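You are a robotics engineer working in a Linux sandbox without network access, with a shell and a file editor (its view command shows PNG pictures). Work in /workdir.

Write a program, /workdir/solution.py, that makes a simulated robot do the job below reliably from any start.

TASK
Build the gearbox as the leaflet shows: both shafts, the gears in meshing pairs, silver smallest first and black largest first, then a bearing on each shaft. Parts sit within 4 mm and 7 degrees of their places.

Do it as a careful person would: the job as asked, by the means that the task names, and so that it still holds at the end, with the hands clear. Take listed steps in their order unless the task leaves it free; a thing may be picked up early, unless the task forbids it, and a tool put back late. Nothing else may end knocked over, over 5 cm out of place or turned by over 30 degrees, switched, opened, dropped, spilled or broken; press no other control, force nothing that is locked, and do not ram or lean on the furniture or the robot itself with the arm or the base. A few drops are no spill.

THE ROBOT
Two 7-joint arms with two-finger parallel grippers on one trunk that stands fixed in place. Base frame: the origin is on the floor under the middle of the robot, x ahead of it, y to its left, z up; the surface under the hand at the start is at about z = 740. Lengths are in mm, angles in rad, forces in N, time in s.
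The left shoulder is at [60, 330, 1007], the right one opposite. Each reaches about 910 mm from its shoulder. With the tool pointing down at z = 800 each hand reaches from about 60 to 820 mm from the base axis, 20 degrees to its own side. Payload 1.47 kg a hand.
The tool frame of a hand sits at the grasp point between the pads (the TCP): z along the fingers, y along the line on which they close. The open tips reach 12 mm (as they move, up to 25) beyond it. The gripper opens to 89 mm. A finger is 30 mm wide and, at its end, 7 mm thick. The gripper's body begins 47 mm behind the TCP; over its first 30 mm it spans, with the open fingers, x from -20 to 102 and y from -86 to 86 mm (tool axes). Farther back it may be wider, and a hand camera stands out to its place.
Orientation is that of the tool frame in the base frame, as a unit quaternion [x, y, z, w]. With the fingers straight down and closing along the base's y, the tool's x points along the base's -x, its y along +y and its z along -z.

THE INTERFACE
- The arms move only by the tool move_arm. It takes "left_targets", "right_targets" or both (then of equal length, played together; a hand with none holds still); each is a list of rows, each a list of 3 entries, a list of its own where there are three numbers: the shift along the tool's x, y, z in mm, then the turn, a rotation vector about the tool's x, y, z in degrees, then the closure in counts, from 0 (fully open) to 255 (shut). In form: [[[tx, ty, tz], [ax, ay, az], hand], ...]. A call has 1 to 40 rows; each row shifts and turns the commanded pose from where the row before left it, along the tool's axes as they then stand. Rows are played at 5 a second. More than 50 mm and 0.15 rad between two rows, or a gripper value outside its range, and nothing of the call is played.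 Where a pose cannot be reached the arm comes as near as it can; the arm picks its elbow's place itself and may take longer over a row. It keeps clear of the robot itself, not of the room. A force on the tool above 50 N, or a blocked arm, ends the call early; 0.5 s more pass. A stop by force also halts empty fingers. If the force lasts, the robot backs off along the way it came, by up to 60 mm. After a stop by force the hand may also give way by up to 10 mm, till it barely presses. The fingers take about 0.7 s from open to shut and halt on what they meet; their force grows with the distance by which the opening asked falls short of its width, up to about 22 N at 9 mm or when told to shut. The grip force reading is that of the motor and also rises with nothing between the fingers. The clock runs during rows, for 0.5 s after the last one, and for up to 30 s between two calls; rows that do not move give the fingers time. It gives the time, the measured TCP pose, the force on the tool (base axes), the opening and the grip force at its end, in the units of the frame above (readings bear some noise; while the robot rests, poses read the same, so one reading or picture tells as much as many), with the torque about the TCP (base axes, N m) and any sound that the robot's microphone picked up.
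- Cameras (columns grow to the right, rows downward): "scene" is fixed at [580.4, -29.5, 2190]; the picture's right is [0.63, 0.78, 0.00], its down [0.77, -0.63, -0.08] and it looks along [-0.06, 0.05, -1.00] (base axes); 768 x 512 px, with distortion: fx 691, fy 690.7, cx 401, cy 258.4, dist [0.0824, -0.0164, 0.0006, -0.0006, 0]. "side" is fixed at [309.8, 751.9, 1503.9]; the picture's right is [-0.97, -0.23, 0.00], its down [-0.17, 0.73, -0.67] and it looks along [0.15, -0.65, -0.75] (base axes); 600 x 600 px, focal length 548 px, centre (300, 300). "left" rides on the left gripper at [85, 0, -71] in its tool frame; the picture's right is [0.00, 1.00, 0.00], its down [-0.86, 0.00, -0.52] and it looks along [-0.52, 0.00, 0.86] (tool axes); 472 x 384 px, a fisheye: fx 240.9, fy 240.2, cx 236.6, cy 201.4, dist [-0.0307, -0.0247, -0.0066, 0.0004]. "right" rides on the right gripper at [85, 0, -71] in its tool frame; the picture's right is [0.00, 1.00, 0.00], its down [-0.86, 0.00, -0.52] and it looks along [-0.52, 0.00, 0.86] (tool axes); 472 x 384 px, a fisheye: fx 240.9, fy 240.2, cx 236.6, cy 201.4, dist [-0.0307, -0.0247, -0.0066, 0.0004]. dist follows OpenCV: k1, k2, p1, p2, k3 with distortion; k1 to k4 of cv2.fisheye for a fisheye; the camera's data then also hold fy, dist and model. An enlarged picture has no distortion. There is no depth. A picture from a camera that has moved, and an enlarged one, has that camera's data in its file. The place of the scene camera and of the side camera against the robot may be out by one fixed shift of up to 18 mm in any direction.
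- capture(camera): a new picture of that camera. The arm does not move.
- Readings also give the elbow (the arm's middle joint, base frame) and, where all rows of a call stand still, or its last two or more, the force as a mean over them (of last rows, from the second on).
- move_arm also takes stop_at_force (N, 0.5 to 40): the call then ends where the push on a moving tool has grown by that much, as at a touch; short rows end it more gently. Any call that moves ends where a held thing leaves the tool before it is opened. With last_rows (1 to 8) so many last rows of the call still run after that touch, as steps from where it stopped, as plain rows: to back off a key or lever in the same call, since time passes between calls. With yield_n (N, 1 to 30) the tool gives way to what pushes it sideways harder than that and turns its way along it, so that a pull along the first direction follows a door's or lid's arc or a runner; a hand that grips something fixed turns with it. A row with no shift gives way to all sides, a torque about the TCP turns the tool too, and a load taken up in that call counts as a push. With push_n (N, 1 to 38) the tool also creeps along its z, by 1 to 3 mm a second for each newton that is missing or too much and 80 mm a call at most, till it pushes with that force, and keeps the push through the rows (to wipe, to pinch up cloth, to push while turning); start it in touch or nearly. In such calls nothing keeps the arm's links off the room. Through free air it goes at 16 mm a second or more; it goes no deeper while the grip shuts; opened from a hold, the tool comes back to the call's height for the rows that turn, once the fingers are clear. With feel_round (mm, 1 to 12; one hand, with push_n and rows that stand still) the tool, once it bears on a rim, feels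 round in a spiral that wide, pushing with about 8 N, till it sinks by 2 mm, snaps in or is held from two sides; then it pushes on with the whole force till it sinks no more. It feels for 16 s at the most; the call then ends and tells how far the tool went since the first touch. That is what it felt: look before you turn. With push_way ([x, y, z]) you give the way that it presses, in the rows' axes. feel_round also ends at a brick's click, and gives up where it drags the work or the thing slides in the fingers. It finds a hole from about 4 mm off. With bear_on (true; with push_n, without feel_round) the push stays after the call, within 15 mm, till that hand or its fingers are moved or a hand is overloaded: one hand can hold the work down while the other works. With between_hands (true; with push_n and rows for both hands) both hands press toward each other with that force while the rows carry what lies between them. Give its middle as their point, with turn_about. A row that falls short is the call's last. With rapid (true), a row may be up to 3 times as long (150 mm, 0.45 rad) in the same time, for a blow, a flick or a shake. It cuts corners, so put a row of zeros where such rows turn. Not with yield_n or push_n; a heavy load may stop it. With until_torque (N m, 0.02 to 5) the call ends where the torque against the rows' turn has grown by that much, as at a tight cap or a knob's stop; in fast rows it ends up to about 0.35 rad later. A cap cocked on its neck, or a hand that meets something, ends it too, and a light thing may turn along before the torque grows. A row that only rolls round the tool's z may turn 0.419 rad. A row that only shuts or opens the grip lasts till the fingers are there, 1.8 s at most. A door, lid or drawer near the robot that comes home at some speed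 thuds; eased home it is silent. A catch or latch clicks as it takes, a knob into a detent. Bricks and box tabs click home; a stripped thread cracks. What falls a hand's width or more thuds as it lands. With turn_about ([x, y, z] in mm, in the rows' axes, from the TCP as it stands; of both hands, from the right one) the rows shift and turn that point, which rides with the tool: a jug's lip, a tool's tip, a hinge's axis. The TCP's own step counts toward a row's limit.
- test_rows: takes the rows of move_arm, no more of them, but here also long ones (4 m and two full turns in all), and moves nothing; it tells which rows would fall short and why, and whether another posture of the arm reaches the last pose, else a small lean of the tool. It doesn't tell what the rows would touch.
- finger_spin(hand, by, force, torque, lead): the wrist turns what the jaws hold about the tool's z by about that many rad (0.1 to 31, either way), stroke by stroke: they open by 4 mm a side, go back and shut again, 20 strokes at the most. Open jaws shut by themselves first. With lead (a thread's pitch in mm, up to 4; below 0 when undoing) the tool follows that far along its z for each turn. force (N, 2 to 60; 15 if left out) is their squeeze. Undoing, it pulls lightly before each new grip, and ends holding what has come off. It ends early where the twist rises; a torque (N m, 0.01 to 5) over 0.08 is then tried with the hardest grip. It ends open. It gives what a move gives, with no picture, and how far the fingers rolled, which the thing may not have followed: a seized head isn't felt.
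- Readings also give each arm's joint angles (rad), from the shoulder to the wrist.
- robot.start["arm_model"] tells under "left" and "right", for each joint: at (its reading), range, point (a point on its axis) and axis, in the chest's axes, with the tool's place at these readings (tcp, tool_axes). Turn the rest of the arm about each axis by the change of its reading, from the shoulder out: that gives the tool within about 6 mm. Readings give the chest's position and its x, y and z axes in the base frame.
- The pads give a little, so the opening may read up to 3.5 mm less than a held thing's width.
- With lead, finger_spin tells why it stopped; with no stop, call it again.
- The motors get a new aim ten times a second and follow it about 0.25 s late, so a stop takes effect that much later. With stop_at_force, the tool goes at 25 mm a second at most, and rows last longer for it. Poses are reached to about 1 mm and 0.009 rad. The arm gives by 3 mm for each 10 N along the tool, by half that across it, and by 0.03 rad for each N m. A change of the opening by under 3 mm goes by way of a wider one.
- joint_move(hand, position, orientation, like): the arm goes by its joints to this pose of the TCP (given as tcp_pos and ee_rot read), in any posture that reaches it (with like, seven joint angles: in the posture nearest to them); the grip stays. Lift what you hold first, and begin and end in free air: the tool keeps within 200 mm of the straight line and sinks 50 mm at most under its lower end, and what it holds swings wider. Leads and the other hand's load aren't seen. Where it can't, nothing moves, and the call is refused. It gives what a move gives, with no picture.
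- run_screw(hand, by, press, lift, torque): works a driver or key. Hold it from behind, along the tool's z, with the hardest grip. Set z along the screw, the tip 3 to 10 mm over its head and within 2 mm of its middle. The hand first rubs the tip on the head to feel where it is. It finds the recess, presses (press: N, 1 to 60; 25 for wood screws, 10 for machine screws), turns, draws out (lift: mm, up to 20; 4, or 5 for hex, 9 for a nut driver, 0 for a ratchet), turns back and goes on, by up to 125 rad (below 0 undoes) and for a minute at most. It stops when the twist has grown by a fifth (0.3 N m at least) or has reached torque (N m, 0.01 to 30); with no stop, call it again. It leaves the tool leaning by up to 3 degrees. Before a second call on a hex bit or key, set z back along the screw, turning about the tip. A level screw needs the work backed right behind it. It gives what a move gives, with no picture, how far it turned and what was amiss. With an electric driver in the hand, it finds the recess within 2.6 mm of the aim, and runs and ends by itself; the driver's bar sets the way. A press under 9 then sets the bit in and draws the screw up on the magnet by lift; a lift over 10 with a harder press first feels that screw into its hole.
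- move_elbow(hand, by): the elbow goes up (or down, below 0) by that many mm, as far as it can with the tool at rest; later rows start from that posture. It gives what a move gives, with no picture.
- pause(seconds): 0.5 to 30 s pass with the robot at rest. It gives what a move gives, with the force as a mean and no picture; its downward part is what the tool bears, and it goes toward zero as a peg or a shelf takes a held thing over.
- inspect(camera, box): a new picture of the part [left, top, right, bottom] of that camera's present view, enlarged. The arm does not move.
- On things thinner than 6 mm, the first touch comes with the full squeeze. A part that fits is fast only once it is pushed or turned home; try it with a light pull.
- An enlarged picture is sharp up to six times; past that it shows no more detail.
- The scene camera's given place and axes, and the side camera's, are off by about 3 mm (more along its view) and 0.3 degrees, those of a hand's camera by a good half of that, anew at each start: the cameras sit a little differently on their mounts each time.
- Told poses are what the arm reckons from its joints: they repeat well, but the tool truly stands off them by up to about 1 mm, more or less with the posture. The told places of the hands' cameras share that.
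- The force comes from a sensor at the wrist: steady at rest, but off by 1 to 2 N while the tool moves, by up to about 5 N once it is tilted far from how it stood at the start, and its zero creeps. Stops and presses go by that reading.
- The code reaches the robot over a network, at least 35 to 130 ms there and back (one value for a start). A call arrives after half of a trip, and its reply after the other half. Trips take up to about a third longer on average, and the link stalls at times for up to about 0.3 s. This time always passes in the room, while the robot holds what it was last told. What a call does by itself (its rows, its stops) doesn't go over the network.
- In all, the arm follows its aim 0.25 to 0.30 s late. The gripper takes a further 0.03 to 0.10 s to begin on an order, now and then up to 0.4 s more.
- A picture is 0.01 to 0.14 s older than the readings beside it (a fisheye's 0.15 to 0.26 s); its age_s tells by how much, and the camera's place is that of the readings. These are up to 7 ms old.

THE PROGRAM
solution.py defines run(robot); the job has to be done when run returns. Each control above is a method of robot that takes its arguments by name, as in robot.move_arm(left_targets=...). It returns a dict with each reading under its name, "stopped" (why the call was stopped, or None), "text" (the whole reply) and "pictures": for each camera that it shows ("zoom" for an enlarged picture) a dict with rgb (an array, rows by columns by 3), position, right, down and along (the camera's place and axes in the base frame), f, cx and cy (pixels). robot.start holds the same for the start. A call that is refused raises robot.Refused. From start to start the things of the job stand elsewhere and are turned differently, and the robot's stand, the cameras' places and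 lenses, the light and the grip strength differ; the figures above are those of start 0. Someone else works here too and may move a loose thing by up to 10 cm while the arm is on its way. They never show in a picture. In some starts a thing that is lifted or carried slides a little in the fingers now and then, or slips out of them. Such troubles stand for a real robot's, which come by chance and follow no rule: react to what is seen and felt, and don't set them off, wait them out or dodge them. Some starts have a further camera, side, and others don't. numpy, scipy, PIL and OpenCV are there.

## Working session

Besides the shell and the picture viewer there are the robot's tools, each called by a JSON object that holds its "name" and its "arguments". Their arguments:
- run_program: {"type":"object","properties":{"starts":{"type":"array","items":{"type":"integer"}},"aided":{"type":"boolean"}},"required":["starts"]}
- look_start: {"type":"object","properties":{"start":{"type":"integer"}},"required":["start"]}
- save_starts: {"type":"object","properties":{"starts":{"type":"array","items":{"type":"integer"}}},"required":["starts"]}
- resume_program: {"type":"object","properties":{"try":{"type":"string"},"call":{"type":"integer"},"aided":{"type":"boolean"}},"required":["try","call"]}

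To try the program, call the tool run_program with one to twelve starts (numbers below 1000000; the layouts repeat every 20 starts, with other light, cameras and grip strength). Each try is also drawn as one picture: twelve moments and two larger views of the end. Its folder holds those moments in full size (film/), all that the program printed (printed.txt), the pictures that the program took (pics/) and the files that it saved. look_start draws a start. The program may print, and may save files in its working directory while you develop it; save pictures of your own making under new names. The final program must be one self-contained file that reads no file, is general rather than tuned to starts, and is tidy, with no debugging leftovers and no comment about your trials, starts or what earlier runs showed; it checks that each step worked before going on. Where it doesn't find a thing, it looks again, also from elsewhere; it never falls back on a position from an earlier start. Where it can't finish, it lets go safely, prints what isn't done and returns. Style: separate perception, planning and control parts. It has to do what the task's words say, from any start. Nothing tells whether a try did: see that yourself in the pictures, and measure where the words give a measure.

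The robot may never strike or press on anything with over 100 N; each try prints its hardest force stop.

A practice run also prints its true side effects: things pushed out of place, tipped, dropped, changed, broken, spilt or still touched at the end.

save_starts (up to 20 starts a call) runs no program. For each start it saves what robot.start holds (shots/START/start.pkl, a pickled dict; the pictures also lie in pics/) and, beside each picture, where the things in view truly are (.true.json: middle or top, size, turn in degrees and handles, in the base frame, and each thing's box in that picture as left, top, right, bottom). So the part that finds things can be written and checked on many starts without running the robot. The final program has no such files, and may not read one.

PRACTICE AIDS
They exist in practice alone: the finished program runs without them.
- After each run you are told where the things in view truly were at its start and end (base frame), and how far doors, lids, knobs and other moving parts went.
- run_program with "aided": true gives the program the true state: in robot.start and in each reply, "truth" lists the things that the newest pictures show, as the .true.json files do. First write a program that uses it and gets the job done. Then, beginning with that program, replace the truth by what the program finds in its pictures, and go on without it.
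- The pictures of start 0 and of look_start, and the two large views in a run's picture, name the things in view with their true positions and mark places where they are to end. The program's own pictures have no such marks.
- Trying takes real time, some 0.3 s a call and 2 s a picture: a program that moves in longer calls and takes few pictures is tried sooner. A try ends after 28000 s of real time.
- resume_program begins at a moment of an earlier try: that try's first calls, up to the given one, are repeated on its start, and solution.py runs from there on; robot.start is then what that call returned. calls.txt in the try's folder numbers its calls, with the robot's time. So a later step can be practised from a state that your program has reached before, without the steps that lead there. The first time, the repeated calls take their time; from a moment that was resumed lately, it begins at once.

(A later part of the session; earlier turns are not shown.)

```bash
cd /workdir; cat src/g_job.py; cat dev/shim.py dev/build.sh dev/sum.py
```

```text
AREA = (np.array([160.0, -700.0]), np.array([820.0, 700.0]))
PARK = np.array([200.0, 630.0, 1030.0])
LOOK_Z = 905.0
SEARCH_Z = 1010.0
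APPROACH = 65.0
SURE = 0.33
ATTEMPTS = 8


class Job:
    """Carries out the leaflet's steps, looking before and after each."""

    def __init__(self, robot):
        self.robot, self.bench = robot, Bench()
        self.left, self.right = Arm(robot, "left"), Arm(robot, "right")
        self.arm = None
        self.scene_shift = np.zeros(3)
        self.last_seen = {}
        self.bad_grasps = []

    # ---- The arms ----

    def park(self, arm):
        """Takes the arm out to its side, where it hides nothing and leaves room for the other."""
        obstacles = self.bench.obstacles()
        spots = [(0.0, Pose(PARK * [1.0, arm.sign, 1.0], yawed(yaw) @ DOWN)) for yaw in np.radians(np.arange(0, 360, 15))]
        pose = arm.choose(spots, obstacles, wrist_limit=2.5)
        if pose is None:
            raise Failure(f"the {arm.side} arm finds no way out to its side")
        arm.travel(pose, obstacles)
        if arm is self.arm:
            self.arm = None

    def take_arm(self, arm):
        """Makes this the one arm that works over the bench."""
        if self.arm not in (None, arm):
            self.park(self.arm)
        self.arm = arm
        if arm.mount is None:
            self.calibrate_camera()

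    def go(self, options, purpose, **limits):
        obstacles = self.bench.obstacles()
        pose = self.arm.choose(options, obstacles, **limits)
        if pose is None:
            raise Setback(f"the {self.arm.side} arm cannot reach a pose to {purpose}")
        self.arm.travel(pose, obstacles)

    def hover(self, place, z):
        self.arm.set_opening(FULL_OPENING)
        self.go(plan_hovers(at_height(place, z), self.bench.obstacles()), "look from", wrist_limit=2.6)

    def calibrate_camera(self):
        """Finds how the working hand's camera sits, from views of the case at three turns of the wrist."""
        arm, middle = self.arm, self.bench.case.apply([-20.0, 0.0, 0.0])
        self.hover(middle, LOOK_Z + 25.0)
        views, yaws = [arm.look_wide()], [lean_and_yaw(arm.aim)[1]]
        while len(views) < 3:
            hovers = plan_hovers(at_height(middle, LOOK_Z + 25.0), self.bench.obstacles())
            apart = [min(abs(wrap(lean_and_yaw(pose)[1] - yaw)) for yaw in yaws) for _, pose in hovers]
            self.go([(cost - 8.0 * min(gap, 1.5), pose) for (cost, pose), gap in zip(hovers, apart)], "look from")
            views.append(arm.look_wide())
            yaws.append(lean_and_yaw(arm.aim)[1])
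        result = calibrate(views, middle[:2], self.bench.bare_seats())
        if result is None:
            raise Setback(f"the {arm.side} hand's camera did not make out the case")
        arm.mount, self.bench.case = result

    # ---- Finding things ----

    def scene_views(self):
        """The scene camera's whole picture, and enlarged tiles of the working area."""
        whole = View(self.robot.capture(camera="scene")["pictures"]["scene"])
        area = whole.project(Map([], *AREA, BOARD_Z, 20.0).points.reshape(-1, 3))
        views, size = [whole], np.rint(whole.size * 0.375)
        for corner in [np.rint((whole.size - size) * [x, y]) for x in (0.0, 0.5, 1.0) for y in (0.0, 0.5, 1.0)]:
            if np.all((area > corner + 20) & (area < corner + size - 20), axis=1).sum() > 20:
                box = [int(value) for value in (*corner, *(corner + size))]
                views.append(View(self.robot.inspect(camera="scene", box=box)["pictures"]["zoom"]))
        return views

    def survey(self):
        """Looks over the whole bench with the arms out of the way."""
        if self.arm:
            self.park(self.arm)
        views, bench = self.scene_views(), self.bench
        case = find_case(views, *AREA, bench.bare_seats())
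        if case is None and bench.case is None:
            raise Failure("the case is not to be seen")
        if case and (bench.case is None or flat_distance(case.place + self.scene_shift, bench.case.place) > 12.0):
            bench.case = Pose(at_height(case.place + self.scene_shift, SEAT_Z), case.axes)
        if case and self.left.mount is None:
            bench.leaflet = find_leaflet(views[0], AREA[0], AREA[1] + [200.0, 0.0])
            self.take_arm(self.left)
            self.scene_shift = bench.case.place - case.place
        views = [View(view.picture, Pose(self.scene_shift @ view.camera.axes)) for view in views]
        bench.leaflet = find_leaflet(views[0], AREA[0], AREA[1] + [200.0, 0.0]) or bench.leaflet
        bench.loose = self.parts_on(Map(views, *AREA, BOARD_Z + 10.0), 30)

    def parts_on(self, chart, count):
        """What the most striking spots on a map are."""
        bench, parts = self.bench, []
        spots = [spot for spot in find_spots(chart, 4 * count) if not bench.belongs_to_fixtures(spot[1], spot[0])]
        for point, view, ringed, salience in spots[:count]:
            floors = bench.floors(view.slide(point, SEAT_Z + 10.0))
            part = identify(view, point, bench.wanted(), floors, 3.5 if ringed > 0.45 else 9.0)
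            if part.score >= SURE:
                parts.append(settled(view, part, floors))
            elif salience > 0.6 and floors[0] == TABLE_Z:
                parts.append(Sighting(None, Pose(point), 0.3 * salience))
        parts.sort(key=lambda part: -part.score)
        return [part for index, part in enumerate(parts)
                if all(flat_distance(part.pose.place, better.pose.place) > 16.0 for better in parts[:index])]

    def note(self, parts, centre, radius):
        """Takes what was just seen about a place instead of what was thought to be there."""
        self.bench.loose = parts + [old for old in self.bench.loose if flat_distance(old.pose.place, centre) > radius
                                    and all(flat_distance(old.pose.place, new.pose.place) > 16.0 for new in parts)]

    def arm_for(self, place):
        if self.arm and self.arm.sign * place[1] > -80.0:
            return self.arm
        return self.left if place[1] > 0.0 else self.right

    def examine(self, lead):
        """Looks at a sighting from close above. Returns the picture."""
        place = lead.pose.place + (40.0 * UP if isinstance(lead.kind, Shaft) else 0.0)
        self.take_arm(self.arm_for(place))
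        self.hover(place, max(LOOK_Z, place[2] + 115.0))
        view = self.arm.look_at(place, 62.0)
        parts = self.parts_on(Map([view], place - 60.0, place + 60.0, lead.pose.place[2] + 6.0, 0.7), 3)
        again = see_again(view, lead, 8.0) if lead.kind else None
        if again and again.score >= SURE:
            rivals = [part for part in parts if flat_distance(part.pose.place, again.pose.place) < 16.0]
            if all(again.score > rival.score for rival in rivals):
                parts = [part for part in parts if part not in rivals]
                parts.append(settled(view, again, self.bench.floors(again.pose.place)))
        self.note([replace(part, close_up=True) for part in parts if part.kind], place, 25.0)
        return view

    def look_around(self, place):
        """Searches the bench about a place with a hand's camera."""
        self.take_arm(self.arm_for(place))
        self.hover(place, SEARCH_Z)
        views = [self.arm.look_at(at_height(place, BOARD_Z) + [x, y, 0.0], 95.0) for x in (-70, 70) for y in (-70, 70)]
        self.note(self.parts_on(Map(views, place - 150.0, place + 150.0, BOARD_Z + 10.0), 10), place, 120.0)

    def searches(self, kind):
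        """Ever wider searches for a part; each yields how many of the leads are worth a close look."""
        yield 1
        if kind in self.last_seen:
            self.look_around(self.last_seen[kind])
            yield 1
        self.survey()
        yield 6
        places = [np.array([x, y, BOARD_Z]) for x in (330.0, 580.0) for y in np.arange(-500.0, 501.0, 250.0)]
        for place in sorted(places, key=lambda p: flat_distance(p, self.last_seen.get(kind, self.bench.case.place))):
            self.look_around(place)
            yield 1

    def find(self, kind):
        """The part as seen from close above, and the picture of it."""
        for count in self.searches(kind):
            for lead in self.bench.leads(kind)[:count]:
                if lead.kind is kind:
                    self.last_seen[kind] = lead.pose.place
                view = self.examine(lead)
                for part in self.bench.leads(kind):
                    if part.kind is kind and part.close_up and flat_distance(part.pose.place, lead.pose.place) < 25.0:
                        return part, view
        raise Failure(f"the {kind.name} is not to be found")

    # ---- Handling ----

    def approach(self, part, view):
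        """Brings the open fingers to just short of a part. Returns the grasp and the part as last seen."""
        arm, bench, kind = self.arm, self.bench, part.kind
        floors, obstacles = bench.floors(part.pose.place), bench.obstacles(but=part)
        floor = floor_under(part, floors)
        roughness = open_ground(view, part.pose.place, 60.0, floor, [part] if isinstance(kind, Wheel) else [])
        arm.set_opening(2 * kind.radius + GRASP_ROOM)

        def in_front(grasp):
            return arm.mismatch(arm.aim, grasp.moved(-APPROACH * grasp.axis)) < 12.0

        for looks in range(4):
            grasps = [(cost + 8.0 * sum(arm.mismatch(pose, bad) < 25.0 for bad in self.bad_grasps) - 4.0 * in_front(pose), pose)
                      for cost, pose in plan_grasps(part, floor, obstacles, roughness)]
            grasp = arm.choose(grasps, bench.obstacles())
            if grasp is None:
                raise Setback(f"there is no room to grip the {kind.name}")
            if looks and in_front(grasp):
                return grasp, part
            arm.travel(grasp.moved(-APPROACH * grasp.axis), bench.obstacles())
            view = arm.look_at(part.pose.apply([0.0, 0.0, kind.height / 2]), 10.0 + max(kind.radius, 0.4 * kind.height))
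            part = settled(view, see_again(view, part, 6.0), floors)
            if part.score < SURE:
                break
        raise Setback(f"the {kind.name} does not lie as it was seen")

    def pick(self, part, view):
        arm, bench, kind = self.arm, self.bench, part.kind
        self.last_seen[kind] = part.pose.place
        grasp, seen = self.approach(part, view)
        arm.move_to(grasp.moved((5.0 - APPROACH) * grasp.axis), tolerance=1.2)
        self.bad_grasps.append(grasp)
        left = arm.feel_to((grasp.moved(-16.0 * grasp.axis), 5.0), (grasp, 3.0), force=5.0)
        if left > 3.0:
            raise Setback(f"the fingers met something on the way to the {kind.name}")
        if arm.reading["stopped"]:
            arm.move_to(arm.aim.moved(-1.5 * grasp.axis))
        arm.grip(kind)
        self.bad_grasps.pop()
        arm.held = arm.pose.inverse() * seen.pose
        arm.held.place[1] = 0.0
        bench.loose.remove(part)
        if isinstance(kind, Shaft):
            bench.holders.append(seen.pose.place)
        arm.move_to(arm.aim.moved(-30.0 * arm.aim.axis), tolerance=3.0)

    def find_case_again(self):
        bench, view = self.bench, self.arm.look_wide()
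        edges = case_edges(bench.bare_seats())
        case, share = refine([(view, edges)], bench.case, [2.0, 2.0, 0.5, 1e-6, 1e-6, 0.01], (3, 2, 1.5, 1.5))
        if share < 0.4:
            case = find_case([view], bench.case.place - 220.0, bench.case.place + 220.0, bench.bare_seats())
        if case is None:
            raise Setback("the case is not where it was")
        bench.case = Pose(at_height(case.place, SEAT_Z), case.axes)

    def measure_held(self):
        arm, kind = self.arm, self.arm.load
        middle = (arm.pose * arm.held).apply([0.0, 0.0, kind.height / 2 if isinstance(kind, Shaft) else 0.0])
        view = arm.look_at(middle, 12.0 + max(kind.radius, 0.45 * kind.height))
        part = see_held(view, arm.pose, kind, arm.held)
        if part.score < 0.6 * SURE:
            return False
        arm.held = arm.pose.inverse() * (tooth_phase(view, part) if kind in BLACK_GEARS else part.pose)
        return True

    def entry_gap(self, step, tool):
        """How far the held part, with the tool at this pose, has gone onto its shaft or into its seat."""
        entry = SEAT_Z + (SHAFTS[step.seat].height if isinstance(step.kind, Wheel) else 0.0)
        return entry + hanging_depth(step.kind, tool * self.arm.held)

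    def bring_over(self, step):
        """Carries the held part to above its place. Returns the tool's pose for letting go, if there is one."""
        arm, obstacles = self.arm, self.bench.obstacles()
        goal = arm.choose(plan_fits(step, arm.held, self.bench), obstacles)
        if goal:
            rise = max(self.entry_gap(step, goal) + 14.0, LOOK_Z - goal.place[2])
            arm.travel(goal.moved(rise * UP), obstacles)
        return goal

    def push_home(self, step, goal, feel):
        """Lowers the held part onto its shaft or into its seat. Returns whether it can be let go."""
        arm, engaged = self.arm, self.entry_gap(step, goal)
        arm.move_to(goal.moved((engaged + 4.0) * UP), tolerance=0.8)
        legs = [(goal.moved((engaged - 6.0) * UP), 2.0), (goal.moved(min(13.0, engaged - 6.0) * UP), 5.0), (goal, 2.5)]
        left = arm.feel_to(*legs, force=8.0)
        if feel and abs(engaged - left) < 5.0:
            arm.feel_round()
            left = arm.aim.place[2] - goal.place[2]
        if engaged - left < 5.0:
            return False
        if step.kind in BLACK_GEARS:
            centre = (goal * arm.held).place
            for share in (0.3, -0.3, 0.5):
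                if left < 3.0:
                    break
                goal_turned = Pose(centre, yawed(share * 2 * np.pi / step.kind.teeth)) * goal.moved(-centre)
                arm.move_to(arm.aim.moved(3.0 * UP), tolerance=3.0)
                arm.move_to(goal_turned.moved((left + 3.0) * UP), tolerance=3.0)
                left = arm.feel_to((goal_turned, 2.0), force=8.0)
        return True

    def fit(self, step):
        """Puts the held part in its place and lets go."""
        arm = self.arm
        for attempt in range(4):
            if self.bring_over(step) is None and arm.held.tilt < MOST_TOOL_LEAN:
                raise Setback(f"no pose is in reach to fit the {step.kind.name}")
            self.find_case_again()
            goal = self.measure_held() and self.bring_over(step)
            if not goal:
                raise Setback(f"the {step.kind.name} sits badly in the fingers")
            if self.push_home(step, goal, feel=attempt > 0):
                arm.release(RELEASE_ROOM)
                arm.move_to(Pose(at_height(arm.aim.place, max(LOOK_Z, step.z + 95.0)), arm.aim.axes))
                arm.set_opening(FULL_OPENING)
                arm.move_to(arm.aim)
                return
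        raise Setback(f"the {step.kind.name} did not go into its place")

    def check(self, step):
        """Looks at the step's seat from above. Notes the part as built, or as loose if it sits too high."""
        arm, bench, kind = self.arm, self.bench, step.kind
        place = step.place_in(bench.case)
        view = arm.look_at(place + 0.4 * kind.height * UP, 14.0 + max(kind.radius, 0.45 * kind.height))
        part = see_fitted(view, step, bench.case)
        if part.score < 0.6 * SURE:
            return
        if np.linalg.norm(part.pose.place - place) < 3.5:
            bench.built[step] = tooth_phase(view, part) if kind in SILVER_GEARS else part.pose
        else:
            bench.loose.append(replace(part, close_up=True))

    def set_down(self):
        """Puts the held part on a free spot of the bench and lets go."""
        arm, bench, kind = self.arm, self.bench, self.arm.load
        obstacles, view = bench.obstacles(), None
        near = bench.case.place + [0.0, 210.0 * arm.sign, 0.0]
        self.go(plan_hovers(at_height(near, SEARCH_Z), obstacles), "look from", wrist_limit=2.6)
        roughness = open_ground(arm.look_at(at_height(near, BOARD_Z), 130.0), near, 130.0, BOARD_Z, [])
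        patch = grid((-42, 42), (0, 42), 0.0, 3.0)
        spots = grid((-80, 80), (0, 80), 0.0, 10.0) + at_height(near, BOARD_Z + 2.0)
        spot = min(spots, key=lambda p: roughness(p + patch) + 0.5 / max(1.0, room_around(p[None], obstacles) - 45.0))
        goal = arm.choose(plan_set_downs(kind, arm.held, spot, obstacles), obstacles)
        if goal is None:
            raise Failure(f"there is no free spot for the {kind.name}")
        arm.travel(goal.moved(30.0 * UP), obstacles)
        arm.feel_to((goal.moved(-3.0 * UP), 2.0), force=4.0)
        self.last_seen[kind] = spot
        bench.loose.append(Sighting(kind, Pose(at_height(spot, (arm.pose * arm.held).place[2])), SURE))
        arm.release(GRASP_ROOM)

    def back_off(self):
        """Frees the hand and takes it up and away."""
        arm = self.arm
        if arm.load is None:
            arm.release(RELEASE_ROOM)
        if arm.aim.place[2] < LOOK_Z:
            arm.move_to(arm.aim.moved(-min(30.0, LOOK_Z - arm.aim.place[2]) * arm.aim.axis), tolerance=3.0)
        if arm.load:
            self.set_down()

    def recover(self, step):
        """After a setback: a part that got away over the case may have fallen into its place."""
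        if self.arm is None:
            return
        self.back_off()
        if self.arm.mount and self.bench.in_case(self.last_seen.get(step.kind, np.zeros(3))):
            self.bench.loose = [part for part in self.bench.loose if not self.bench.in_case(part.pose.place)]
            self.hover(step.place_in(self.bench.case), max(LOOK_Z, step.z + 95.0))
            self.find_case_again()
            self.check(step)

    def carry_out(self, step):
        for attempt in range(ATTEMPTS):
            try:
                if attempt:
                    self.recover(step)
                if step not in self.bench.built:
                    self.fetch_and_fit(step)
                return
            except Setback as setback:
                print(f"{step}: {setback}")
        raise Failure(f"the {step.kind.name} could not be fitted")

    def fetch_and_fit(self, step):
        self.pick(*self.find(step.kind))
        try:
            self.fit(step)
        finally:
            self.last_seen[step.kind] = self.arm.pose.place
        self.check(step)
        if step not in self.bench.built:
            raise Setback(f"the {step.kind.name} does not sit in its place")

    def build(self):
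        for arm in (self.left, self.right):
            self.park(arm)
        self.survey()
        for step in STEPS:
            self.carry_out(step)

    def wind_up(self):
        if self.arm:
            if self.arm.load or len(self.bench.built) < len(STEPS):
                self.back_off()
            self.park(self.arm)


def run(robot):
    job = Job(robot)
    for stage in (job.build, job.wind_up):
        try:
            stage()
        except (Failure, Setback, robot.Refused) as trouble:
            print(f"Stopped: {trouble}")
    missing = [str(step) for step in STEPS if step not in job.bench.built]
    print("Not done: " + ", ".join(missing) if missing else "The gearbox is built.")


# ---- development log ----
import pickle as _pk, time as _tm
np.set_printoptions(precision=2, suppress=True, linewidth=200)
_log = open('log.txt', 'w')
_state = {'n': 0}
def _say(*a): print(*a, file=_log, flush=True)
def _fmt(x):
    if isinstance(x, Sighting): return '<%s %s tilt %.1f yaw %.1f sc %.2f>' % (x.kind.name if x.kind else None, x.pose.place, np.degrees(x.pose.tilt), np.degrees(x.pose.yaw), x.score)
    if isinstance(x, Pose): return '<%s tilt %.1f yaw %.1f>' % (x.place, np.degrees(x.tilt), np.degrees(x.yaw))
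    if isinstance(x, (list, tuple)): return '[' + ', '.join(_fmt(y) for y in x) + ']'
    if isinstance(x, View): return 'view'
    return str(x)
def _wrap(owner, name, show):
    f = owner[name] if isinstance(owner, dict) else getattr(owner, name)
    def g(*a, **k):
        try: r = f(*a, **k)
        except Exception as e:
            _say('  !!', name, repr(e)); raise
        try:
            t = show(r, *a, **k)
            if t: _say(' ', name, t)
        except Exception as e: _say('log error', name, repr(e))
        return r
    if isinstance(owner, dict): owner[name] = g
    else: setattr(owner, name, g)
def _armlog(r, a, poses, **k):
    d = a.reading; s = a.side; _state['n'] += 1
    return '%s t%.0f n%d %s err %s/%.1f j7 %.2f el %d F %s op %.1f %s' % (s[0], d['time'], len(poses), _fmt(a.aim), a.pose.place - a.aim.place, np.degrees(np.linalg.norm(rotation_vector(a.pose.axes.T @ a.aim.axes))), d[s + '_joint angles'][6], d[s + '_elbow'][2], np.round(d[s + '_ft_force']), a.opening, (d['stopped'] or '')[:200])
_wrap(Arm, 'play', _armlog)
_wrap(Arm, 'can_follow', lambda r, a, p: None if r else 'NO ' + _fmt(p[-1]))
def _keep(r, a, *rest):
    _state['p'] = _state.get('p', 0) + 1
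    _pk.dump((r.picture, a.mount and (a.mount.place, a.mount.axes), (a.pose.place, a.pose.axes), a.held and (a.held.place, a.held.axes)), open('v%03d.pkl' % _state['p'], 'wb'))
    return 'v%03d' % _state['p']
_wrap(Arm, 'look_at', _keep); _wrap(Arm, 'look_wide', _keep)
_wrap(Job, 'parts_on', lambda r, *a: _fmt(r))
_wrap(Job, 'survey', lambda r, j: 'case %s leaflet %s shift %s' % (_fmt(j.bench.case), _fmt(j.bench.leaflet), j.scene_shift))
_wrap(Job, 'calibrate_camera', lambda r, j: _fmt(j.arm.mount) + _fmt(j.bench.case))
_wrap(Job, 'find', lambda r, *a: _fmt(r[0]))
_wrap(Job, 'find_case_again', lambda r, j: _fmt(j.bench.case))
_wrap(Job, 'measure_held', lambda r, j: _fmt(j.arm.held))
_wrap(Job, 'pick', lambda r, j, *a: _fmt(j.arm.held))
_wrap(Job, 'check', lambda r, j, s: 'FAILED' if s not in j.bench.built else 'OK %s %s off %s cpu %.0f' % (s, _fmt(j.bench.built[s]), j.bench.built[s].place - s.place_in(j.bench.case), _tm.process_time()))
for _n in ('see_held', 'see_fitted', 'settled'): _wrap(globals(), _n, (lambda r, *a: _fmt(r)) if _n != 'settled' else (lambda r, v, *a: _fmt(r) if v.focal[0] < 1300 and v.camera.place[2] < 950 else None))
#!/bin/bash
cd /workdir
cat src/[a-z]_*.py > /tmp/clean.py
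if [ "$1" = clean ]; then cp /tmp/clean.py solution.py; else cat /tmp/clean.py dev/shim.py > solution.py; fi
python3 -c "import ast;ast.parse(open('/workdir/solution.py').read())" && wc -l solution.py
import sys,glob,re
for d in sorted(glob.glob('/workdir/runs/%03d_*'%int(sys.argv[1])),key=lambda d:int(d.split('start')[1])):
    L=open(d+'/log.txt').read().split('\n')
    ok=sum('check OK' in l for l in L)
    stops=[l for l in L if 'stopped in' in l]
    print(d.split('/')[-1],'ok',ok,'stops',len(stops),'NO',sum('can_follow NO' in l for l in L),'surveys',sum(l.startswith('  survey') for l in L),'maxj7 %.2f'%max(abs(float(m)) for m in re.findall(r'j7 (\S+)','\n'.join(L))),'minel',min(int(m) for m in re.findall(r' el (\d+)','\n'.join(L))))
    for i,l in enumerate(L):
        if '!!' in l and not any('!!' in x for x in L[max(0,i-1):i]): print('   ',i+1,l[:160])
```

```bash
cd /workdir; cat src/b_view.py src/c_case.py
```

```text
# =============================================================================
# Perception
# =============================================================================

class View:
    """A picture with its camera. `mount` corrects the camera's told pose."""

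    def __init__(self, picture, mount=None):
        self.picture = picture
        told = Pose(np.array(picture["position"], float),
                    np.column_stack([picture["right"], picture["down"], picture["along"]]))
        self.camera = told * mount if mount else told
        self.rgb = picture["rgb"].astype(np.float32)
        self.tones = np.log(self.rgb + 25.0)
        self.light = cv2.GaussianBlur((self.rgb / 255.0) ** 2.2, (0, 0), 0.7)
        self.size = np.array(self.rgb.shape[1::-1])
        self.focal = np.array([picture["f"], picture.get("fy", picture["f"])])
        self.centre = np.array([picture["cx"], picture["cy"]]) - 0.5
        self.fields = {}

    def project(self, points, camera=None):
        x, y, z = np.moveaxis((camera or self.camera).local(points), -1, 0)
        model, k = self.picture.get("model"), self.picture.get("dist")
        if model == "fisheye":
            radius = np.hypot(x, y) + 1e-9
            angle = np.minimum(np.arctan2(radius, z), 1.4)
            scale = angle * np.polyval([k[3], k[2], k[1], k[0], 1.0], angle ** 2) / radius
            x, y = x * scale, y * scale
        else:
            x, y = x / np.maximum(z, 1e-3), y / np.maximum(z, 1e-3)
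            if k is not None:
                square = np.minimum(x * x + y * y, 1.5)
                scale = np.polyval([k[4], k[1], k[0], 1.0], square)
                x, y = (x * scale + 2 * k[2] * x * y + k[3] * (square + 2 * x * x),
                        y * scale + 2 * k[3] * x * y + k[2] * (square + 2 * y * y))
        return np.stack([x, y], -1) * self.focal + self.centre

    def inside(self, pixels, margin=2.0):
        return np.all((pixels >= margin) & (pixels <= self.size - 1 - margin), axis=-1)

    def scale_at(self, point):
        """Pixels to the mm, across the line of sight."""
        across = unit(np.cross(point - self.camera.place, self.camera.axes[:, 1]))
        return float(np.linalg.norm(self.project(point + across) - self.project(point)))

    def slide(self, point, z):
        """The point at height z that is seen in the same direction."""
        ray = point - self.camera.place
        return self.camera.place + ray * (z - self.camera.place[2]) / ray[2]

    def edge_field(self, blur):
        blur = max(0.75, round(blur * 4) / 4)
        if blur not in self.fields:
            self.fields[blur] = edge_field(self.tones, blur)
        return self.fields[blur]


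def gradients(tones, blur):
    smooth = cv2.GaussianBlur(tones, (0, 0), blur)
    return [cv2.Sobel(smooth, cv2.CV_32F, dx, 1 - dx, scale=blur / 8) for dx in (1, 0)]


def edge_field(tones, blur):
    """Twice the direction of the gradient, as a complex number: of length 1 on a clear edge, else near 0."""
    right, down = gradients(tones, blur)
    energy = (right ** 2 + down ** 2).sum(-1)
    return ((right + 1j * down) ** 2).sum(-1) / (energy + 4.0 * np.median(energy[::4, ::4]) + 3e-4)


def sample(image, pixels):
    """The image's values at an array of pixel positions of any shape."""
    flat = pixels.reshape(-1, 2).astype(np.float32)
    padded = np.resize(flat, (-(-len(flat) // 1024), 1024, 2))
    values = cv2.remap(image, padded, None, cv2.INTER_LINEAR, borderMode=cv2.BORDER_REPLICATE)
    return values.reshape((-1,) + image.shape[2:])[:len(flat)].reshape(pixels.shape[:-1] + image.shape[2:])


def project_edges(view, edges, pose):
    """The pixels of edge samples, and the normals of the edges in the picture."""
    pixels = view.project(pose.apply(edges[:, :3]))
    along = unit(view.project(pose.apply(edges[:, :3] + 0.05 * edges[:, 3:])) - pixels + 1e-9)
    return pixels, along[:, ::-1] * [-1.0, 1.0]


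def match_edges(view, edges, poses, blur, span=0.0):
    """Slides the edge samples, at each pose, up to span mm about in the picture.

    Returns for each pose how well they then lie on the picture's edges (1 at best), and the shifted pose.
    """
    scale = view.scale_at(poses[0].place)
    field = np.pad(view.edge_field(blur * scale), 1)
    stride = max(1, int(1.3 * blur * scale))
    steps = stride * np.arange(-round(span * scale / stride), round(span * scale / stride) + 1)
    shifts = np.stack(np.meshgrid(steps, steps), -1).reshape(-1, 2)
    results = []
    for pose in poses:
        pixels, normals = project_edges(view, edges, pose)
        cells = np.clip(np.rint(pixels).astype(int) + 1 + shifts[:, None], 0, view.size + 1)
        scores = (field[cells[..., 1], cells[..., 0]] @ (normals @ [1, -1j]) ** 2).real / len(edges)
        results.append((float(scores.max()), shifts[scores.argmax()], pose))
    across = np.linalg.pinv((view.project(poses[0].place + np.eye(3)) - view.project(poses[0].place)).T)
    return [(score, Pose(pose.place + across @ shift, pose.axes)) for score, shift, pose in results]


def best_of(results):
    return max(results, key=lambda result: result[0])


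def nearest_edges(view, pixels, normals, reach):
    """For each pixel, how far along its normal the best edge lies, and a weight for it."""
    steps = np.arange(-reach - 1.0, reach + 1.01, 0.5)
    profile = sample(view.light, pixels[:, None] + steps[:, None] * normals[:, None])
    level = profile.mean((1, 2)) + 0.01
    slope = np.linalg.norm(profile[:, 2:] - profile[:, :-2], axis=-1) / level[:, None]
    left, middle, right = slope[:, :-2], slope[:, 1:-1], slope[:, 2:]
    steps = steps[2:-2]
    peaks = np.where((middle >= left) & (middle > right), middle / (middle + 0.5), 0.0)
    rows = np.arange(len(pixels))
    best = np.argmax(peaks * np.exp(-0.7 * (steps / reach) ** 2), axis=1)
    left, middle, right = left[rows, best], middle[rows, best], right[rows, best]
    between = np.clip(0.5 * (left - right) / np.minimum(left - 2 * middle + right, -1e-6), -0.5, 0.5)
    weights = np.clip(peaks[rows, best] * 4.0 - 0.3, 0.0, 1.0) * view.inside(pixels, reach + 2)
    return steps[best] + 0.5 * between, weights


def fit_edges(sights, state, spread, reaches):
    """Finds the parameters that lay the edge samples on the pictures' edges.

    sights: pairs of a view and its edge samples. state(parameters, view) gives the thing's pose and
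    the camera's. spread: how far each parameter may plausibly be from zero. reaches: how far, in
    pixels, the edges are sought in each round. Returns the parameters and the share of samples that fit.
    """
    spread = np.asarray(spread, float)
    values = np.zeros(len(spread))

    def pixels_at(parameters):
        parts = []
        for view, edges in sights:
            pose, camera = state(parameters, view)
            parts.append(view.project(pose.apply(edges[:, :3]), camera))
        return np.vstack(parts)

    share = 0.0
    for reach in reaches:
        pixels, normals, offsets, weights = pixels_at(values), [], [], []
        for (view, edges), own in zip(sights, np.split(pixels, np.cumsum([len(e) for _, e in sights]))):
            normals.append(project_edges(view, edges, state(values, view)[0])[1])
            offset, weight = nearest_edges(view, own, normals[-1], reach)
            offsets.append(offset)
            weights.append(weight)
        normals, offsets, weights = np.vstack(normals), np.hstack(offsets), np.hstack(weights)
        jacobian = np.column_stack([np.sum((pixels_at(values + step) - pixels) * normals, 1) / 1e-3
                                    for step in np.diag(spread * 1e-3)])
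        step, trust = np.zeros(len(spread)), weights
        for _ in range(5):
            step = np.linalg.solve((jacobian.T * trust) @ jacobian + 3.0 * np.eye(len(spread)),
                                   (jacobian.T * trust) @ offsets - 3.0 * values / spread)
            misses = offsets - jacobian @ step
            trust = weights / (1.0 + (misses / (0.25 * reach)) ** 2) ** 2
        values = values + step * spread
        share = float(np.mean(weights * (np.abs(misses) < 0.8)))
    return values, share


def refine(sights, pose, spread, reaches=(4, 3, 2, 2, 1.5)):
    """Fits a pose; spread gives the freedom of its shift along, and turn about, the base axes."""
    values, share = fit_edges(sights, lambda v, view: (pose.moved(v[:3], v[3:]), None), spread, reaches)
    return pose.moved(values[:3], values[3:]), share


class Map:
    """Pictures laid flat on the plane at height z; where they overlap, the later one counts."""

    def __init__(self, views, low, high, z, step=1.0):
        self.views, self.step = views, step
        xs, ys = np.arange(low[0], high[0], step), np.arange(low[1], high[1], step)
        self.points = np.stack(np.broadcast_arrays(xs[:, None], ys[None, :], z), -1).astype(np.float32)
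        self.source = np.full(self.points.shape[:2], -1)
        self.tones = np.zeros(self.points.shape, np.float32)
        depth = np.full(self.source.shape, -np.inf)
        for index, view in enumerate(views):
            pixels = view.project(self.points).astype(np.float32)
            room = np.minimum(pixels, view.size - 1 - pixels).min(-1)
            room = np.where(room > 1, np.minimum(room, 60) + view.focal[0] / 30, -np.inf)
            mask = room > depth
            self.tones[mask] = sample(view.tones, pixels[mask])
            self.source[mask], depth[mask] = index, room[mask]
        seen = self.source >= 0
        if seen.any():
            self.tones[~seen] = np.median(self.tones[seen], axis=0)

    def filtered(self, image, kernel):
        return cv2.filter2D(image, -1, kernel.astype(np.float32), borderType=cv2.BORDER_REPLICATE)

    def offsets(self, radius):
        steps = np.arange(-round(radius / self.step), round(radius / self.step) + 1) * self.step
        return steps[None, :] + 1j * steps[:, None]

    def ring_mean(self, image, inner, outer):
        distance = np.abs(self.offsets(outer))
        kernel = (distance >= inner) & (distance <= outer)
        return self.filtered(image, kernel / kernel.sum())

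    def rough(self):
        """1 where a sharp edge runs, 0 on plain wood or on the table."""
        blur = max(0.7, 0.7 / self.step)
        slope = np.sqrt(sum((part ** 2).sum(-1) for part in gradients(self.tones, blur)))
        return np.clip(slope / 0.05 - 1.0, 0.0, 1.0)

    def peaks(self, score, spacing, count, floor):
        """The cells of the best local maxima."""
        top = (score == maximum_filter(score, int(2 * spacing / self.step) + 1)) & (score > floor) & (self.source >= 0)
        return sorted(zip(*np.nonzero(top)), key=lambda cell: -score[cell])[:count]

    def view_at(self, cell):
        return self.views[self.source[cell]]


CRANK_CENTRE = (-87.6, 0.0)
BOLT_HOLES = [(85.6, 0.0)] + [(x, side * y) for side in (-1, 1)
                              for x, y in ((-131.5, 27.95), (-83.65, 52.85), (-11.95, 54.8), (53.75, 54.8))]


def case_edges(seats):
    """The case's edges about the main seat, x toward the lay seat; seats: those that are still bare."""
    rim = RIM_Z - SEAT_Z
    edges = [circle(radius, 0.0, CRANK_CENTRE, spacing=2.5) for radius in (14.2, 21.45)]
    edges += [circle(radius, 0.0, (seat * SEAT_SPACING, 0.0), spacing=2.0) for seat in seats for radius in (8.8, 13.15)]
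    for hole in BOLT_HOLES:
        outward = bearing_of(np.subtract(hole, CRANK_CENTRE if hole[0] < -50 else (np.clip(hole[0], -5, 47), 0.0)))
        edges += [circle(2.8, rim, hole, spacing=1.6), circle(7.0, rim, hole, outward - 1.3, outward + 1.3, 2.0)]
    edges += [line((-2.0, y, rim), (43.0, y, rim), 3.0) for y in (-54.8, -48.8, 48.8, 54.8)]
    return np.vstack(edges)


def find_case(views, low, high, seats):
    """Finds the case by the dark ring of its crank bearing. Returns its pose, or None."""
    chart = Map(views, low, high, SEAT_Z, 1.5)
    grey = chart.tones.mean(-1)
    rings = np.minimum(chart.ring_mean(grey, 10.5, 13.5), chart.ring_mean(grey, 22.5, 26.0))
    edges, best, best_share = case_edges(seats), None, 0.3
    for cell in chart.peaks(rings - chart.ring_mean(grey, 15.5, 20.0), 15, 5, 0.1):
        point, view = chart.points[cell].astype(float), chart.view_at(cell)
        poses = [Pose(point - CRANK_CENTRE[0] * heading(yaw), yawed(yaw)) for yaw in np.radians(np.arange(0, 360, 1.5))]
        pose = best_of(match_edges(view, edges, poses, 1.2))[1]
        pose, share = refine([(view, edges)], pose, [3, 3, 5, 1e-6, 1e-6, 0.05])
        if share > best_share:
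            best, best_share = pose, share
    return best


def calibrate(views, near, seats):
    """The error of a hand camera's mount, from views of the case with the wrist at several turns.

    Returns the mount's correction and the case's pose, or None if the views do not agree.
    """
    found = [(view, find_case([view], near - 150, near + 150, seats)) for view in views]
    found = [(view, pose) for view, pose in found if pose]
    if len(found) < 2:
        return None
    rows = np.vstack([np.hstack([view.camera.axes, -np.eye(3)[:, :2]]) for view, _ in found])
    rough = np.linalg.lstsq(rows, np.hstack([SEAT_Z * UP - pose.place for _, pose in found]), rcond=None)[0]
    case = Pose(at_height(rough[3:], SEAT_Z), found[0][1].axes)

    def state(values, view):
        mount = Pose(rough[:3] + values[:3], turn(values[3:6]))
        return case.moved([values[6], values[7], 0.0], [0.0, 0.0, values[8]]), view.camera * mount

    sights = [(view, case_edges(seats)) for view, _ in found]
    values, share = fit_edges(sights, state, [2, 2, 2, 0.005, 0.005, 0.005, 2, 2, 0.02], (3, 2, 1.5, 1.5))
    mount = Pose(rough[:3] + values[:3], turn(values[3:6]))
    if share < 0.4 or np.linalg.norm(mount.place) > 10.0:
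        return None
    return mount, state(values, found[0][0])[0]
```

```bash
cd /workdir; cat src/d_parts.py; cat dev/lib.py dev/v.py dev/ed.py; python3 dev/sum.py 11
```

```text
@dataclass(eq=False)
class Sighting:
    """A part where it was seen. Its kind is None if that isn't known; score runs from 0 to 1."""
    kind: object
    pose: Pose
    score: float
    close_up: bool = False


def tooth_pattern(view, wheel, pose):
    """How clearly the gear's number of teeth shows (0 to 1), and the pose turned so that x meets a tooth.

    The flat crest of each tooth has the colour of the gear's face, whatever lies behind it.
    """
    angles = np.linspace(0.0, 2 * np.pi, 16 * wheel.teeth, endpoint=False)

    def ring(radius, z):
        return sample(view.tones, view.project(pose.apply(radius * heading(angles) + z * UP)))

    root, hub = wheel.teeth - 2.5, wheel.circles[2][0]
    face = ring(root - 1.2, 5.0) if root > hub + 3.0 else ring(hub - 1.5, 7.0)
    unlike = np.mean([np.abs(ring(root + out, 5.0) - face).mean(-1) for out in (0.8, 1.4, 2.0)], axis=0)
    likeness = np.exp(-unlike / (np.median(unlike) + 0.02))
    wave = np.mean((likeness - likeness.mean()) * np.exp(1j * wheel.teeth * angles)) / (likeness.std() + 0.02)
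    return min(1.0, 1.6 * abs(wave)), Pose(pose.place, pose.axes @ yawed(np.angle(wave) / wheel.teeth))


def seal_redness(view, pose):
    """How clearly a bearing's red seal shows against its steel races, from 0 to 1."""
    def redness(radius):
        tones = sample(view.tones, view.project(pose.apply(circle(radius, 5.0)[:, :3])))
        return tones[:, 0] - tones[:, 1:].mean(-1)

    return float(np.clip(np.percentile(redness(11.0), 25) - np.median(redness(14.6)), 0.0, 0.25) / 0.25)


def judge(view, kind, pose):
    edges = kind.edges(pose.local(view.camera.place))
    score = max(0.0, match_edges(view, edges, [pose], 0.2)[0][0])
    if isinstance(kind, Shaft):
        score *= score
    elif kind is BEARING:
        score *= seal_redness(view, pose)
    else:
        clarity, pose = tooth_pattern(view, kind, pose)
        score = np.sqrt(score * clarity)
    return Sighting(kind, pose, float(score))


LOOSE = [3.0, 3.0, 4.0, 0.15, 0.15, 1e-6]


def recognise(view, guesses, span, freedom, tries=6):
    """The best fitting one of the guesses, which map kinds to poses that may be span mm off."""
    rough = []
    for kind, poses in guesses.items():
        edges = kind.edges(poses[0].local(view.camera.place), 2.0)
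        matches = sorted(match_edges(view, edges, poses, 0.45, span), key=lambda match: -match[0])
        rough += [(score * 0.85 ** rank, kind, pose) for rank, (score, pose) in enumerate(matches[:tries])]
    sightings = []
    for _, kind, pose in sorted(rough, key=lambda match: -match[0])[:tries]:
        reach = max(1.5, view.scale_at(pose.place))
        edges = kind.edges(pose.local(view.camera.place))
        pose = refine([(view, edges)], pose, freedom, np.linspace(reach, 1.5, 5))[0]
        sightings.append(judge(view, kind, pose))
    return max(sightings, key=lambda sighting: sighting.score)


def leans(tilt, count):
    return [turn(tilt * heading(way)) for way in np.linspace(0.0, 2 * np.pi, count, endpoint=False)]


def see_again(view, sighting, span):
    """A closer fit of a part that is thought to lie within span mm of where it was seen."""
    place, axes = sighting.pose.place, sighting.pose.axes
    turns = [np.eye(3)] + (leans(0.18, 6) if isinstance(sighting.kind, Wheel) else [])
    return recognise(view, {sighting.kind: [Pose(place, lean @ axes) for lean in turns]}, span, LOOSE, tries=4)


def resting_poses(view, point, kind, floors):
    """The ways in which a part may rest on one of the floors, if its bore or collar is seen at point."""
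    if isinstance(kind, Shaft):
        return [Pose(view.slide(point, HOLDER_Z + COLLAR_THICKNESS) - COLLAR_THICKNESS * UP)]
    half = kind.height / 2
    rests = [(floor + half, np.eye(3)) for floor in floors]
    rests += [(floors[0] + half + 5.0, lean) for lean in leans(0.3, 8) + leans(0.55, 12)]
    return [Pose(view.slide(point, z + half * axes[2, 2]) - half * axes[:, 2], axes) for z, axes in rests]


def identify(view, point, kinds, floors, span):
    """Which of the kinds lies within span mm of the line of sight through point, and how."""
    first = recognise(view, {kind: resting_poses(view, point, kind, floors) for kind in kinds}, span, LOOSE)
    return max(first, see_again(view, first, 1.5), key=lambda sighting: sighting.score)


def settled(view, sighting, floors):
    """The sighting made exact by what holds for a thing at rest: it is level or it leans, on a floor."""
    kind, pose = sighting.kind, sighting.pose
    sights, turning = [(view, kind.edges(pose.local(view.camera.place)))], [0.05, 0.05, 1e-6]
    if np.sin(pose.tilt) < min(0.2, 3.0 / kind.radius):
        turning = [1e-6] * 3
        pose = refine(sights, levelled(pose), [2.0, 2.0, 4.0] + turning, (2, 1.5, 1.5))[0]
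    heights = np.array([HOLDER_Z]) if isinstance(kind, Shaft) else np.array(floors) + kind.resting_height(pose.tilt)
    z = heights[np.argmin(np.abs(heights - pose.place[2]))]
    if abs(z - pose.place[2]) < 3.5:
        pose = refine(sights, Pose(view.slide(pose.place, z), pose.axes), [2.0, 2.0, 1e-6] + turning, (2, 1.5))[0]
    return replace(sighting, pose=pose)


def tooth_phase(view, sighting):
    """A gear's pose with x exactly on a tooth, from the outlines of the teeth's crests in a close-up."""
    teeth, crests = sighting.kind.teeth, []
    for tooth in np.linspace(0.0, 2 * np.pi, teeth, endpoint=False):
        for side in (-1, 1):
            ends = np.array([[teeth - 2.1, 0.58 * side, 5.0], [teeth + 0.1, 0.38 * side, 5.0]]) @ yawed(tooth).T
            crests.append(line(*ends, 0.5))
    poses = [sighting.pose * Pose(np.zeros(3), yawed(phase / teeth)) for phase in np.radians(np.arange(0, 360, 10))]
    return best_of(match_edges(view, np.vstack(crests), poses, 0.15))[1]


def see_held(view, tool, kind, expected):
    """The part between the fingers, which may have slid or turned from the expected pose in the tool."""
    pivot = np.array([0.0, 0.0, 12.0]) if isinstance(kind, Shaft) else expected.place
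    poses = [tool * Pose(pivot + [0.0, 0.0, slide], turn([0.0, pitch, 0.0])) * Pose(expected.place - pivot, expected.axes)
             for pitch in (0.0, -0.1, 0.1, -0.22, 0.22, -0.36, 0.36, -0.55, 0.55) for slide in (0.0, 6.0)]
    part = recognise(view, {kind: poses}, 8.0, [3.0, 3.0, 3.0, 0.1, 0.1, 1e-6])
    if isinstance(kind, Shaft) and part.pose.axis @ poses[0].axis > np.cos(0.05):
        sights = [(view, kind.edges(part.pose.local(view.camera.place)))]
        part.pose = refine(sights, Pose(part.pose.place, poses[0].axes), [3.0] * 3 + [1e-6] * 3, (5, 4, 3, 2, 1.5))[0]
    return part


def see_fitted(view, step, case):
    """The step's part on its seat's axis, at whatever height it has stopped."""
    rises = np.arange(0.0, 22.0 if isinstance(step.kind, Shaft) else STACK_TOP + 10.0 - step.z, 2.5)
    poses = [Pose(step.place_in(case) + rise * UP) for rise in rises]
    return recognise(view, {step.kind: poses}, 1.0, [0.5, 0.5, 3.0, 0.02, 0.02, 1e-6])


def find_spots(chart, count):
    """Small lone things on a map: for each its point, its view and how well it is ringed, as a bore is."""
    field, offsets = edge_field(chart.tones, 0.7 / chart.step), chart.offsets(15.0)
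    radii = np.abs(offsets) + 1e-6
    kernel = (offsets / radii) ** 2 / radii * ((radii > 4.5) & (radii < 14.5))
    kernel /= np.abs(kernel).sum()
    ringed = chart.filtered(field.real.copy(), kernel.real) + chart.filtered(field.imag.copy(), kernel.imag)
    clear = field / (np.abs(field) + 1e-6) * chart.rough()
    straight = np.hypot(chart.ring_mean(clear.real.copy(), 0, 13), chart.ring_mean(clear.imag.copy(), 0, 13))
    busy = chart.ring_mean(np.abs(clear), 0, 13) - straight
    score = np.maximum(ringed, 0.0) + busy - 1.5 * chart.ring_mean(busy, 40, 50)
    return [(chart.points[cell].astype(float), chart.view_at(cell), float(ringed[cell]), float(score[cell]))
            for cell in chart.peaks(score, 14.0, count, 0.3)]


def find_leaflet(view, low, high):
    """The middle of the standing leaflet's foot, with x the way that it leans; None if it isn't seen."""
    chart = Map([view], low, high, TABLE_Z, 3.0)
    field, offsets, feet = edge_field(chart.tones, 1.0), chart.offsets(LEAFLET_HALF_WIDTH + 60.0), []
    for yaw in np.radians(np.arange(-80, 81, 1.5)):
        turned = offsets * np.exp(1j * yaw)
        foot = (np.abs(turned.imag) < 3.0) * np.sign(LEAFLET_HALF_WIDTH - np.abs(turned.real))
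        score = chart.filtered(-(field * np.exp(2j * yaw)).real.astype(np.float32), foot / np.abs(foot).sum())
        feet += [(score[cell], Pose(chart.points[cell].astype(float), yawed(yaw))) for cell in chart.peaks(score, 30, 2, 0.15)]
    corners = [(x, side * LEAFLET_HALF_WIDTH, z) for x, z, side in
               ((0.0, 0.0, -1), (0.0, 0.0, 1), (*LEAFLET_TOP, 1), (*LEAFLET_TOP, -1))]
    outline = np.vstack([line(corners[index - 1], corners[index], 8.0) for index in range(4)])
    matches = []
    for _, foot in sorted(feet, key=lambda found: -found[0])[:30]:
        matches += match_edges(view, outline, [foot.moved(y * foot.axes[:, 1]) for y in (0, -50, 50)], 2.5, 25.0)
    if not matches or best_of(matches)[0] < 0.3:
        return None
    pose = best_of(matches)[1]
    return Pose(view.slide(pose.place, TABLE_Z), pose.axes)


def open_ground(view, centre, radius, floor, parts):
    """A function that tells how much of the ground under some points shows edges other than the parts'."""
    chart = Map([view], centre - radius, centre + radius, floor, 0.7)
    rough = np.where(chart.source >= 0, chart.rough(), 0.3).astype(np.float32)

    def cells(points):
        return ((points[..., :2] - chart.points[0, 0, :2]) / chart.step)[..., ::-1]

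    for part in parts:
        rims = np.vstack([circle(part.kind.radius + 1.5, z * part.kind.height / 2)[:, :3] for z in (-1, 1)])
        outline = np.array([view.slide(point, floor) for point in part.pose.apply(rims)])
        cv2.fillConvexPoly(rough, cv2.convexHull(np.rint(cells(outline)).astype(np.int32)), 0.0)
    rough = cv2.GaussianBlur(rough, (0, 0), 2.0)
    return lambda points: float(sample(rough, cells(points)).mean())
import sys,pickle,glob,time,os,json
PIXEL=float(os.environ.get('PIXEL',0.5))
for _f in sorted(glob.glob('/workdir/src/[a-z]_*.py')): exec(compile(open(_f).read(),_f,'exec'))
from PIL import Image
np.set_printoptions(precision=2,suppress=True,linewidth=200)
def load(f): return pickle.load(open(f,'rb'))
def draw(view,edges,pose,scale=1,col=(0,255,0),im=None):
    if im is None: im=cv2.resize(view.picture['rgb'],None,fx=scale,fy=scale,interpolation=cv2.INTER_CUBIC)
    for u in (view.project(pose.apply(edges[:,:3]))+0.5)*scale-0.5:
        x,y=int(round(u[0])),int(round(u[1]))
        if 0<=x<im.shape[1] and 0<=y<im.shape[0]: im[y,x]=col
    return im
def sheet(ims,cols,f='/tmp/m.png'):
    h=max(i.shape[0] for i in ims); w=max(i.shape[1] for i in ims)
    ims=[np.pad(i,((0,h-i.shape[0]),(0,w-i.shape[1]),(0,0))) for i in ims]
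    while len(ims)%cols: ims.append(ims[0]*0)
    Image.fromarray(np.vstack([np.hstack(ims[i:i+cols]) for i in range(0,len(ims),cols)])).save(f)
def rect(view,pose,xs,ys,z):
    P=np.stack(np.broadcast_arrays(xs[None,:],ys[:,None],z),-1).astype(float)
    return sample(view.rgb,view.project(pose.apply(P)))
CAL=load('/workdir/dev/cal.pkl')
def hview(s,name):
    p=load(f'/workdir/runs/009_start{s}/{name}.pkl')
    d=[np.linalg.norm(np.array(p['position'])-p['last'][h+'_tcp_pos']) for h in('left','right')]
    h=('left','right')[int(np.argmin(d))]
    return View(p,Pose(*CAL[s,h]))
def hovers(word):
    for s in (2,6,8,11,14,19):
        for i,t in enumerate(load(f'/workdir/runs/009_start{s}/truth.pkl')):
            if word in t['name'] and 'board' not in t['name'] and 'leaflet' not in t['name'] and os.path.exists(f'/workdir/runs/009_start{s}/p{i}_hover.pkl'): yield s,i,t
def sviews(s):
    run=f'/workdir/runs/009_start{s}/'; T=load(run+'truth.pkl')
    sv=View(load(run+'scene.pkl')); tiles=[View(load(f)) for f in sorted(glob.glob(run+'tile*.pkl'))]
    case=find_case([sv]+tiles,(200,-400),(750,400),(0,1))
    shift=np.array(T[0]['centre'])-case.apply([-22.3,0,-8])
    return [View(v.picture,Pose(v.camera.axes.T@shift)) for v in [sv]+tiles],T
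exec(open('/workdir/dev/lib.py').read())
def vload(run,n):
    p,m,t,h=load(f'/workdir/runs/{run}/v{int(n):03d}.pkl')
    return View(p,m and Pose(*m)),Pose(*t),h and Pose(*h)
if __name__=='__main__' and len(sys.argv)>2:
    ims=[vload(sys.argv[1],n)[0].picture['rgb'].copy() for n in sys.argv[2:]]
    for im,n in zip(ims,sys.argv[2:]): cv2.putText(im,n,(5,20),0,0.6,(255,255,0),2)
    S=float(os.environ.get('S',0.75))
    sheet([cv2.resize(i,None,fx=S,fy=S,interpolation=cv2.INTER_AREA) for i in ims],min(len(ims),int(os.environ.get('C',5))))
import re
def sub(f,a,b,n=1):
    p='/workdir/src/'+f; s=open(p).read()
    assert a in s, ('missing',f,a[:70])
    open(p,'w').write(s.replace(a,b) if n==0 else s.replace(a,b,n))
def block(f,start,end,new):
    p='/workdir/src/'+f; s=open(p).read()
    a=s.index(start); b=s.index(end,a+1) if end else len(s)
    open(p,'w').write(s[:a]+new+s[b:])
011_start1 ok 12 stops 3 NO 0 surveys 1 maxj7 2.68 minel 974
011_start2 ok 9 stops 2 NO 33 surveys 1 maxj7 2.63 minel 900
    290   !! pick Setback('the right arm fell 33 mm short')
    300   !! pick Setback('the right arm fell 26 mm short')
    314   !! pick Setback('the right arm fell 33 mm short')
    324   !! pick Setback('the right arm fell 30 mm short')
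    338   !! pick Setback('the right arm fell 32 mm short')
011_start3 ok 9 stops 0 NO 80 surveys 1 maxj7 2.97 minel 985
    289   !! find Setback('the right arm cannot reach a pose to look from')
    301   !! find Setback('the right arm cannot reach a pose to look from')
    313   !! find Setback('the right arm cannot reach a pose to look from')
    325   !! find Setback('the right arm cannot reach a pose to look from')
    337   !! find Setback('the right arm cannot reach a pose to look from')
    349   !! find Setback('the right arm cannot reach a pose to look from')
    361   !! find Setback('the right arm cannot reach a pose to look from')
    373   !! find Setback('the right arm cannot reach a pose to look from')
011_start4 ok 11 stops 0 NO 6 surveys 4 maxj7 2.77 minel 981
    134   !! play Setback('the largest black gear slipped out of the fingers')
    414   !! pick Setback('there is no room to grip the ball bearing')
    420   !! pick Setback('there is no room to grip the ball bearing')
    426   !! pick Setback('there is no room to grip the ball bearing')
    432   !! pick Setback('there is no room to grip the ball bearing')
    438   !! pick Setback('there is no room to grip the ball bearing')
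    444   !! pick Setback('there is no room to grip the ball bearing')
    450   !! pick Setback('there is no room to grip the ball bearing')
    456   !! pick Setback('there is no room to grip the ball bearing')
011_start5 ok 1 stops 4 NO 70 surveys 1 maxj7 2.58 minel 1203
    121   !! find Setback('the right arm cannot reach a pose to look from')
    133   !! find Setback('the right arm cannot reach a pose to look from')
    145   !! find Setback('the right arm cannot reach a pose to look from')
    157   !! find Setback('the right arm cannot reach a pose to look from')
    169   !! find Setback('the right arm cannot reach a pose to look from')
    181   !! find Setback('the right arm cannot reach a pose to look from')
    193   !! find Setback('the right arm cannot reach a pose to look from')
011_start6 ok 1 stops 3 NO 70 surveys 2 maxj7 2.49 minel 1154
    140   !! find Setback('the right arm cannot reach a pose to look from')
    158   !! find Setback('the right arm cannot reach a pose to look from')
    176   !! find Setback('the right arm cannot reach a pose to look from')
    194   !! find Setback('the right arm cannot reach a pose to look from')
    212   !! find Setback('the right arm cannot reach a pose to look from')
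    230   !! find Setback('the right arm cannot reach a pose to look from')
    248   !! find Setback('the right arm cannot reach a pose to look from')
011_start7 ok 11 stops 8 NO 70 surveys 1 maxj7 2.58 minel 976
    100   !! pick Setback('the fingers met something on the way to the smallest silver gear')
    111   !! pick Setback('the fingers met something on the way to the smallest silver gear')
    122   !! pick Setback('the fingers met something on the way to the smallest silver gear')
    133   !! pick Setback('the fingers met something on the way to the smallest silver gear')
    144   !! pick Setback('the fingers met something on the way to the smallest silver gear')
    156   !! pick Setback('the fingers met something on the way to the smallest silver gear')
    167   !! pick Setback('the fingers met something on the way to the smallest silver gear')
    449   !! play Setback('the ball bearing slipped out of the fingers')
    469   !! find Setback('the right arm cannot reach a pose to look from')
    487   !! find Setback('the right arm cannot reach a pose to look from')
    505   !! find Setback('the right arm cannot reach a pose to look from')
    523   !! find Setback('the right arm cannot reach a pose to look from')
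    541   !! find Setback('the right arm cannot reach a pose to look from')
    559   !! find Setback('the right arm cannot reach a pose to look from')
    577   !! find Setback('the right arm cannot reach a pose to look from')
011_start8 ok 0 stops 3 NO 0 surveys 2 maxj7 2.36 minel 978
    218   !! find Failure('the main shaft is not to be found')
011_start9 ok 1 stops 11 NO 0 surveys 2 maxj7 2.21 minel 1154
011_start10 ok 12 stops 1 NO 0 surveys 1 maxj7 2.39 minel 1034
```

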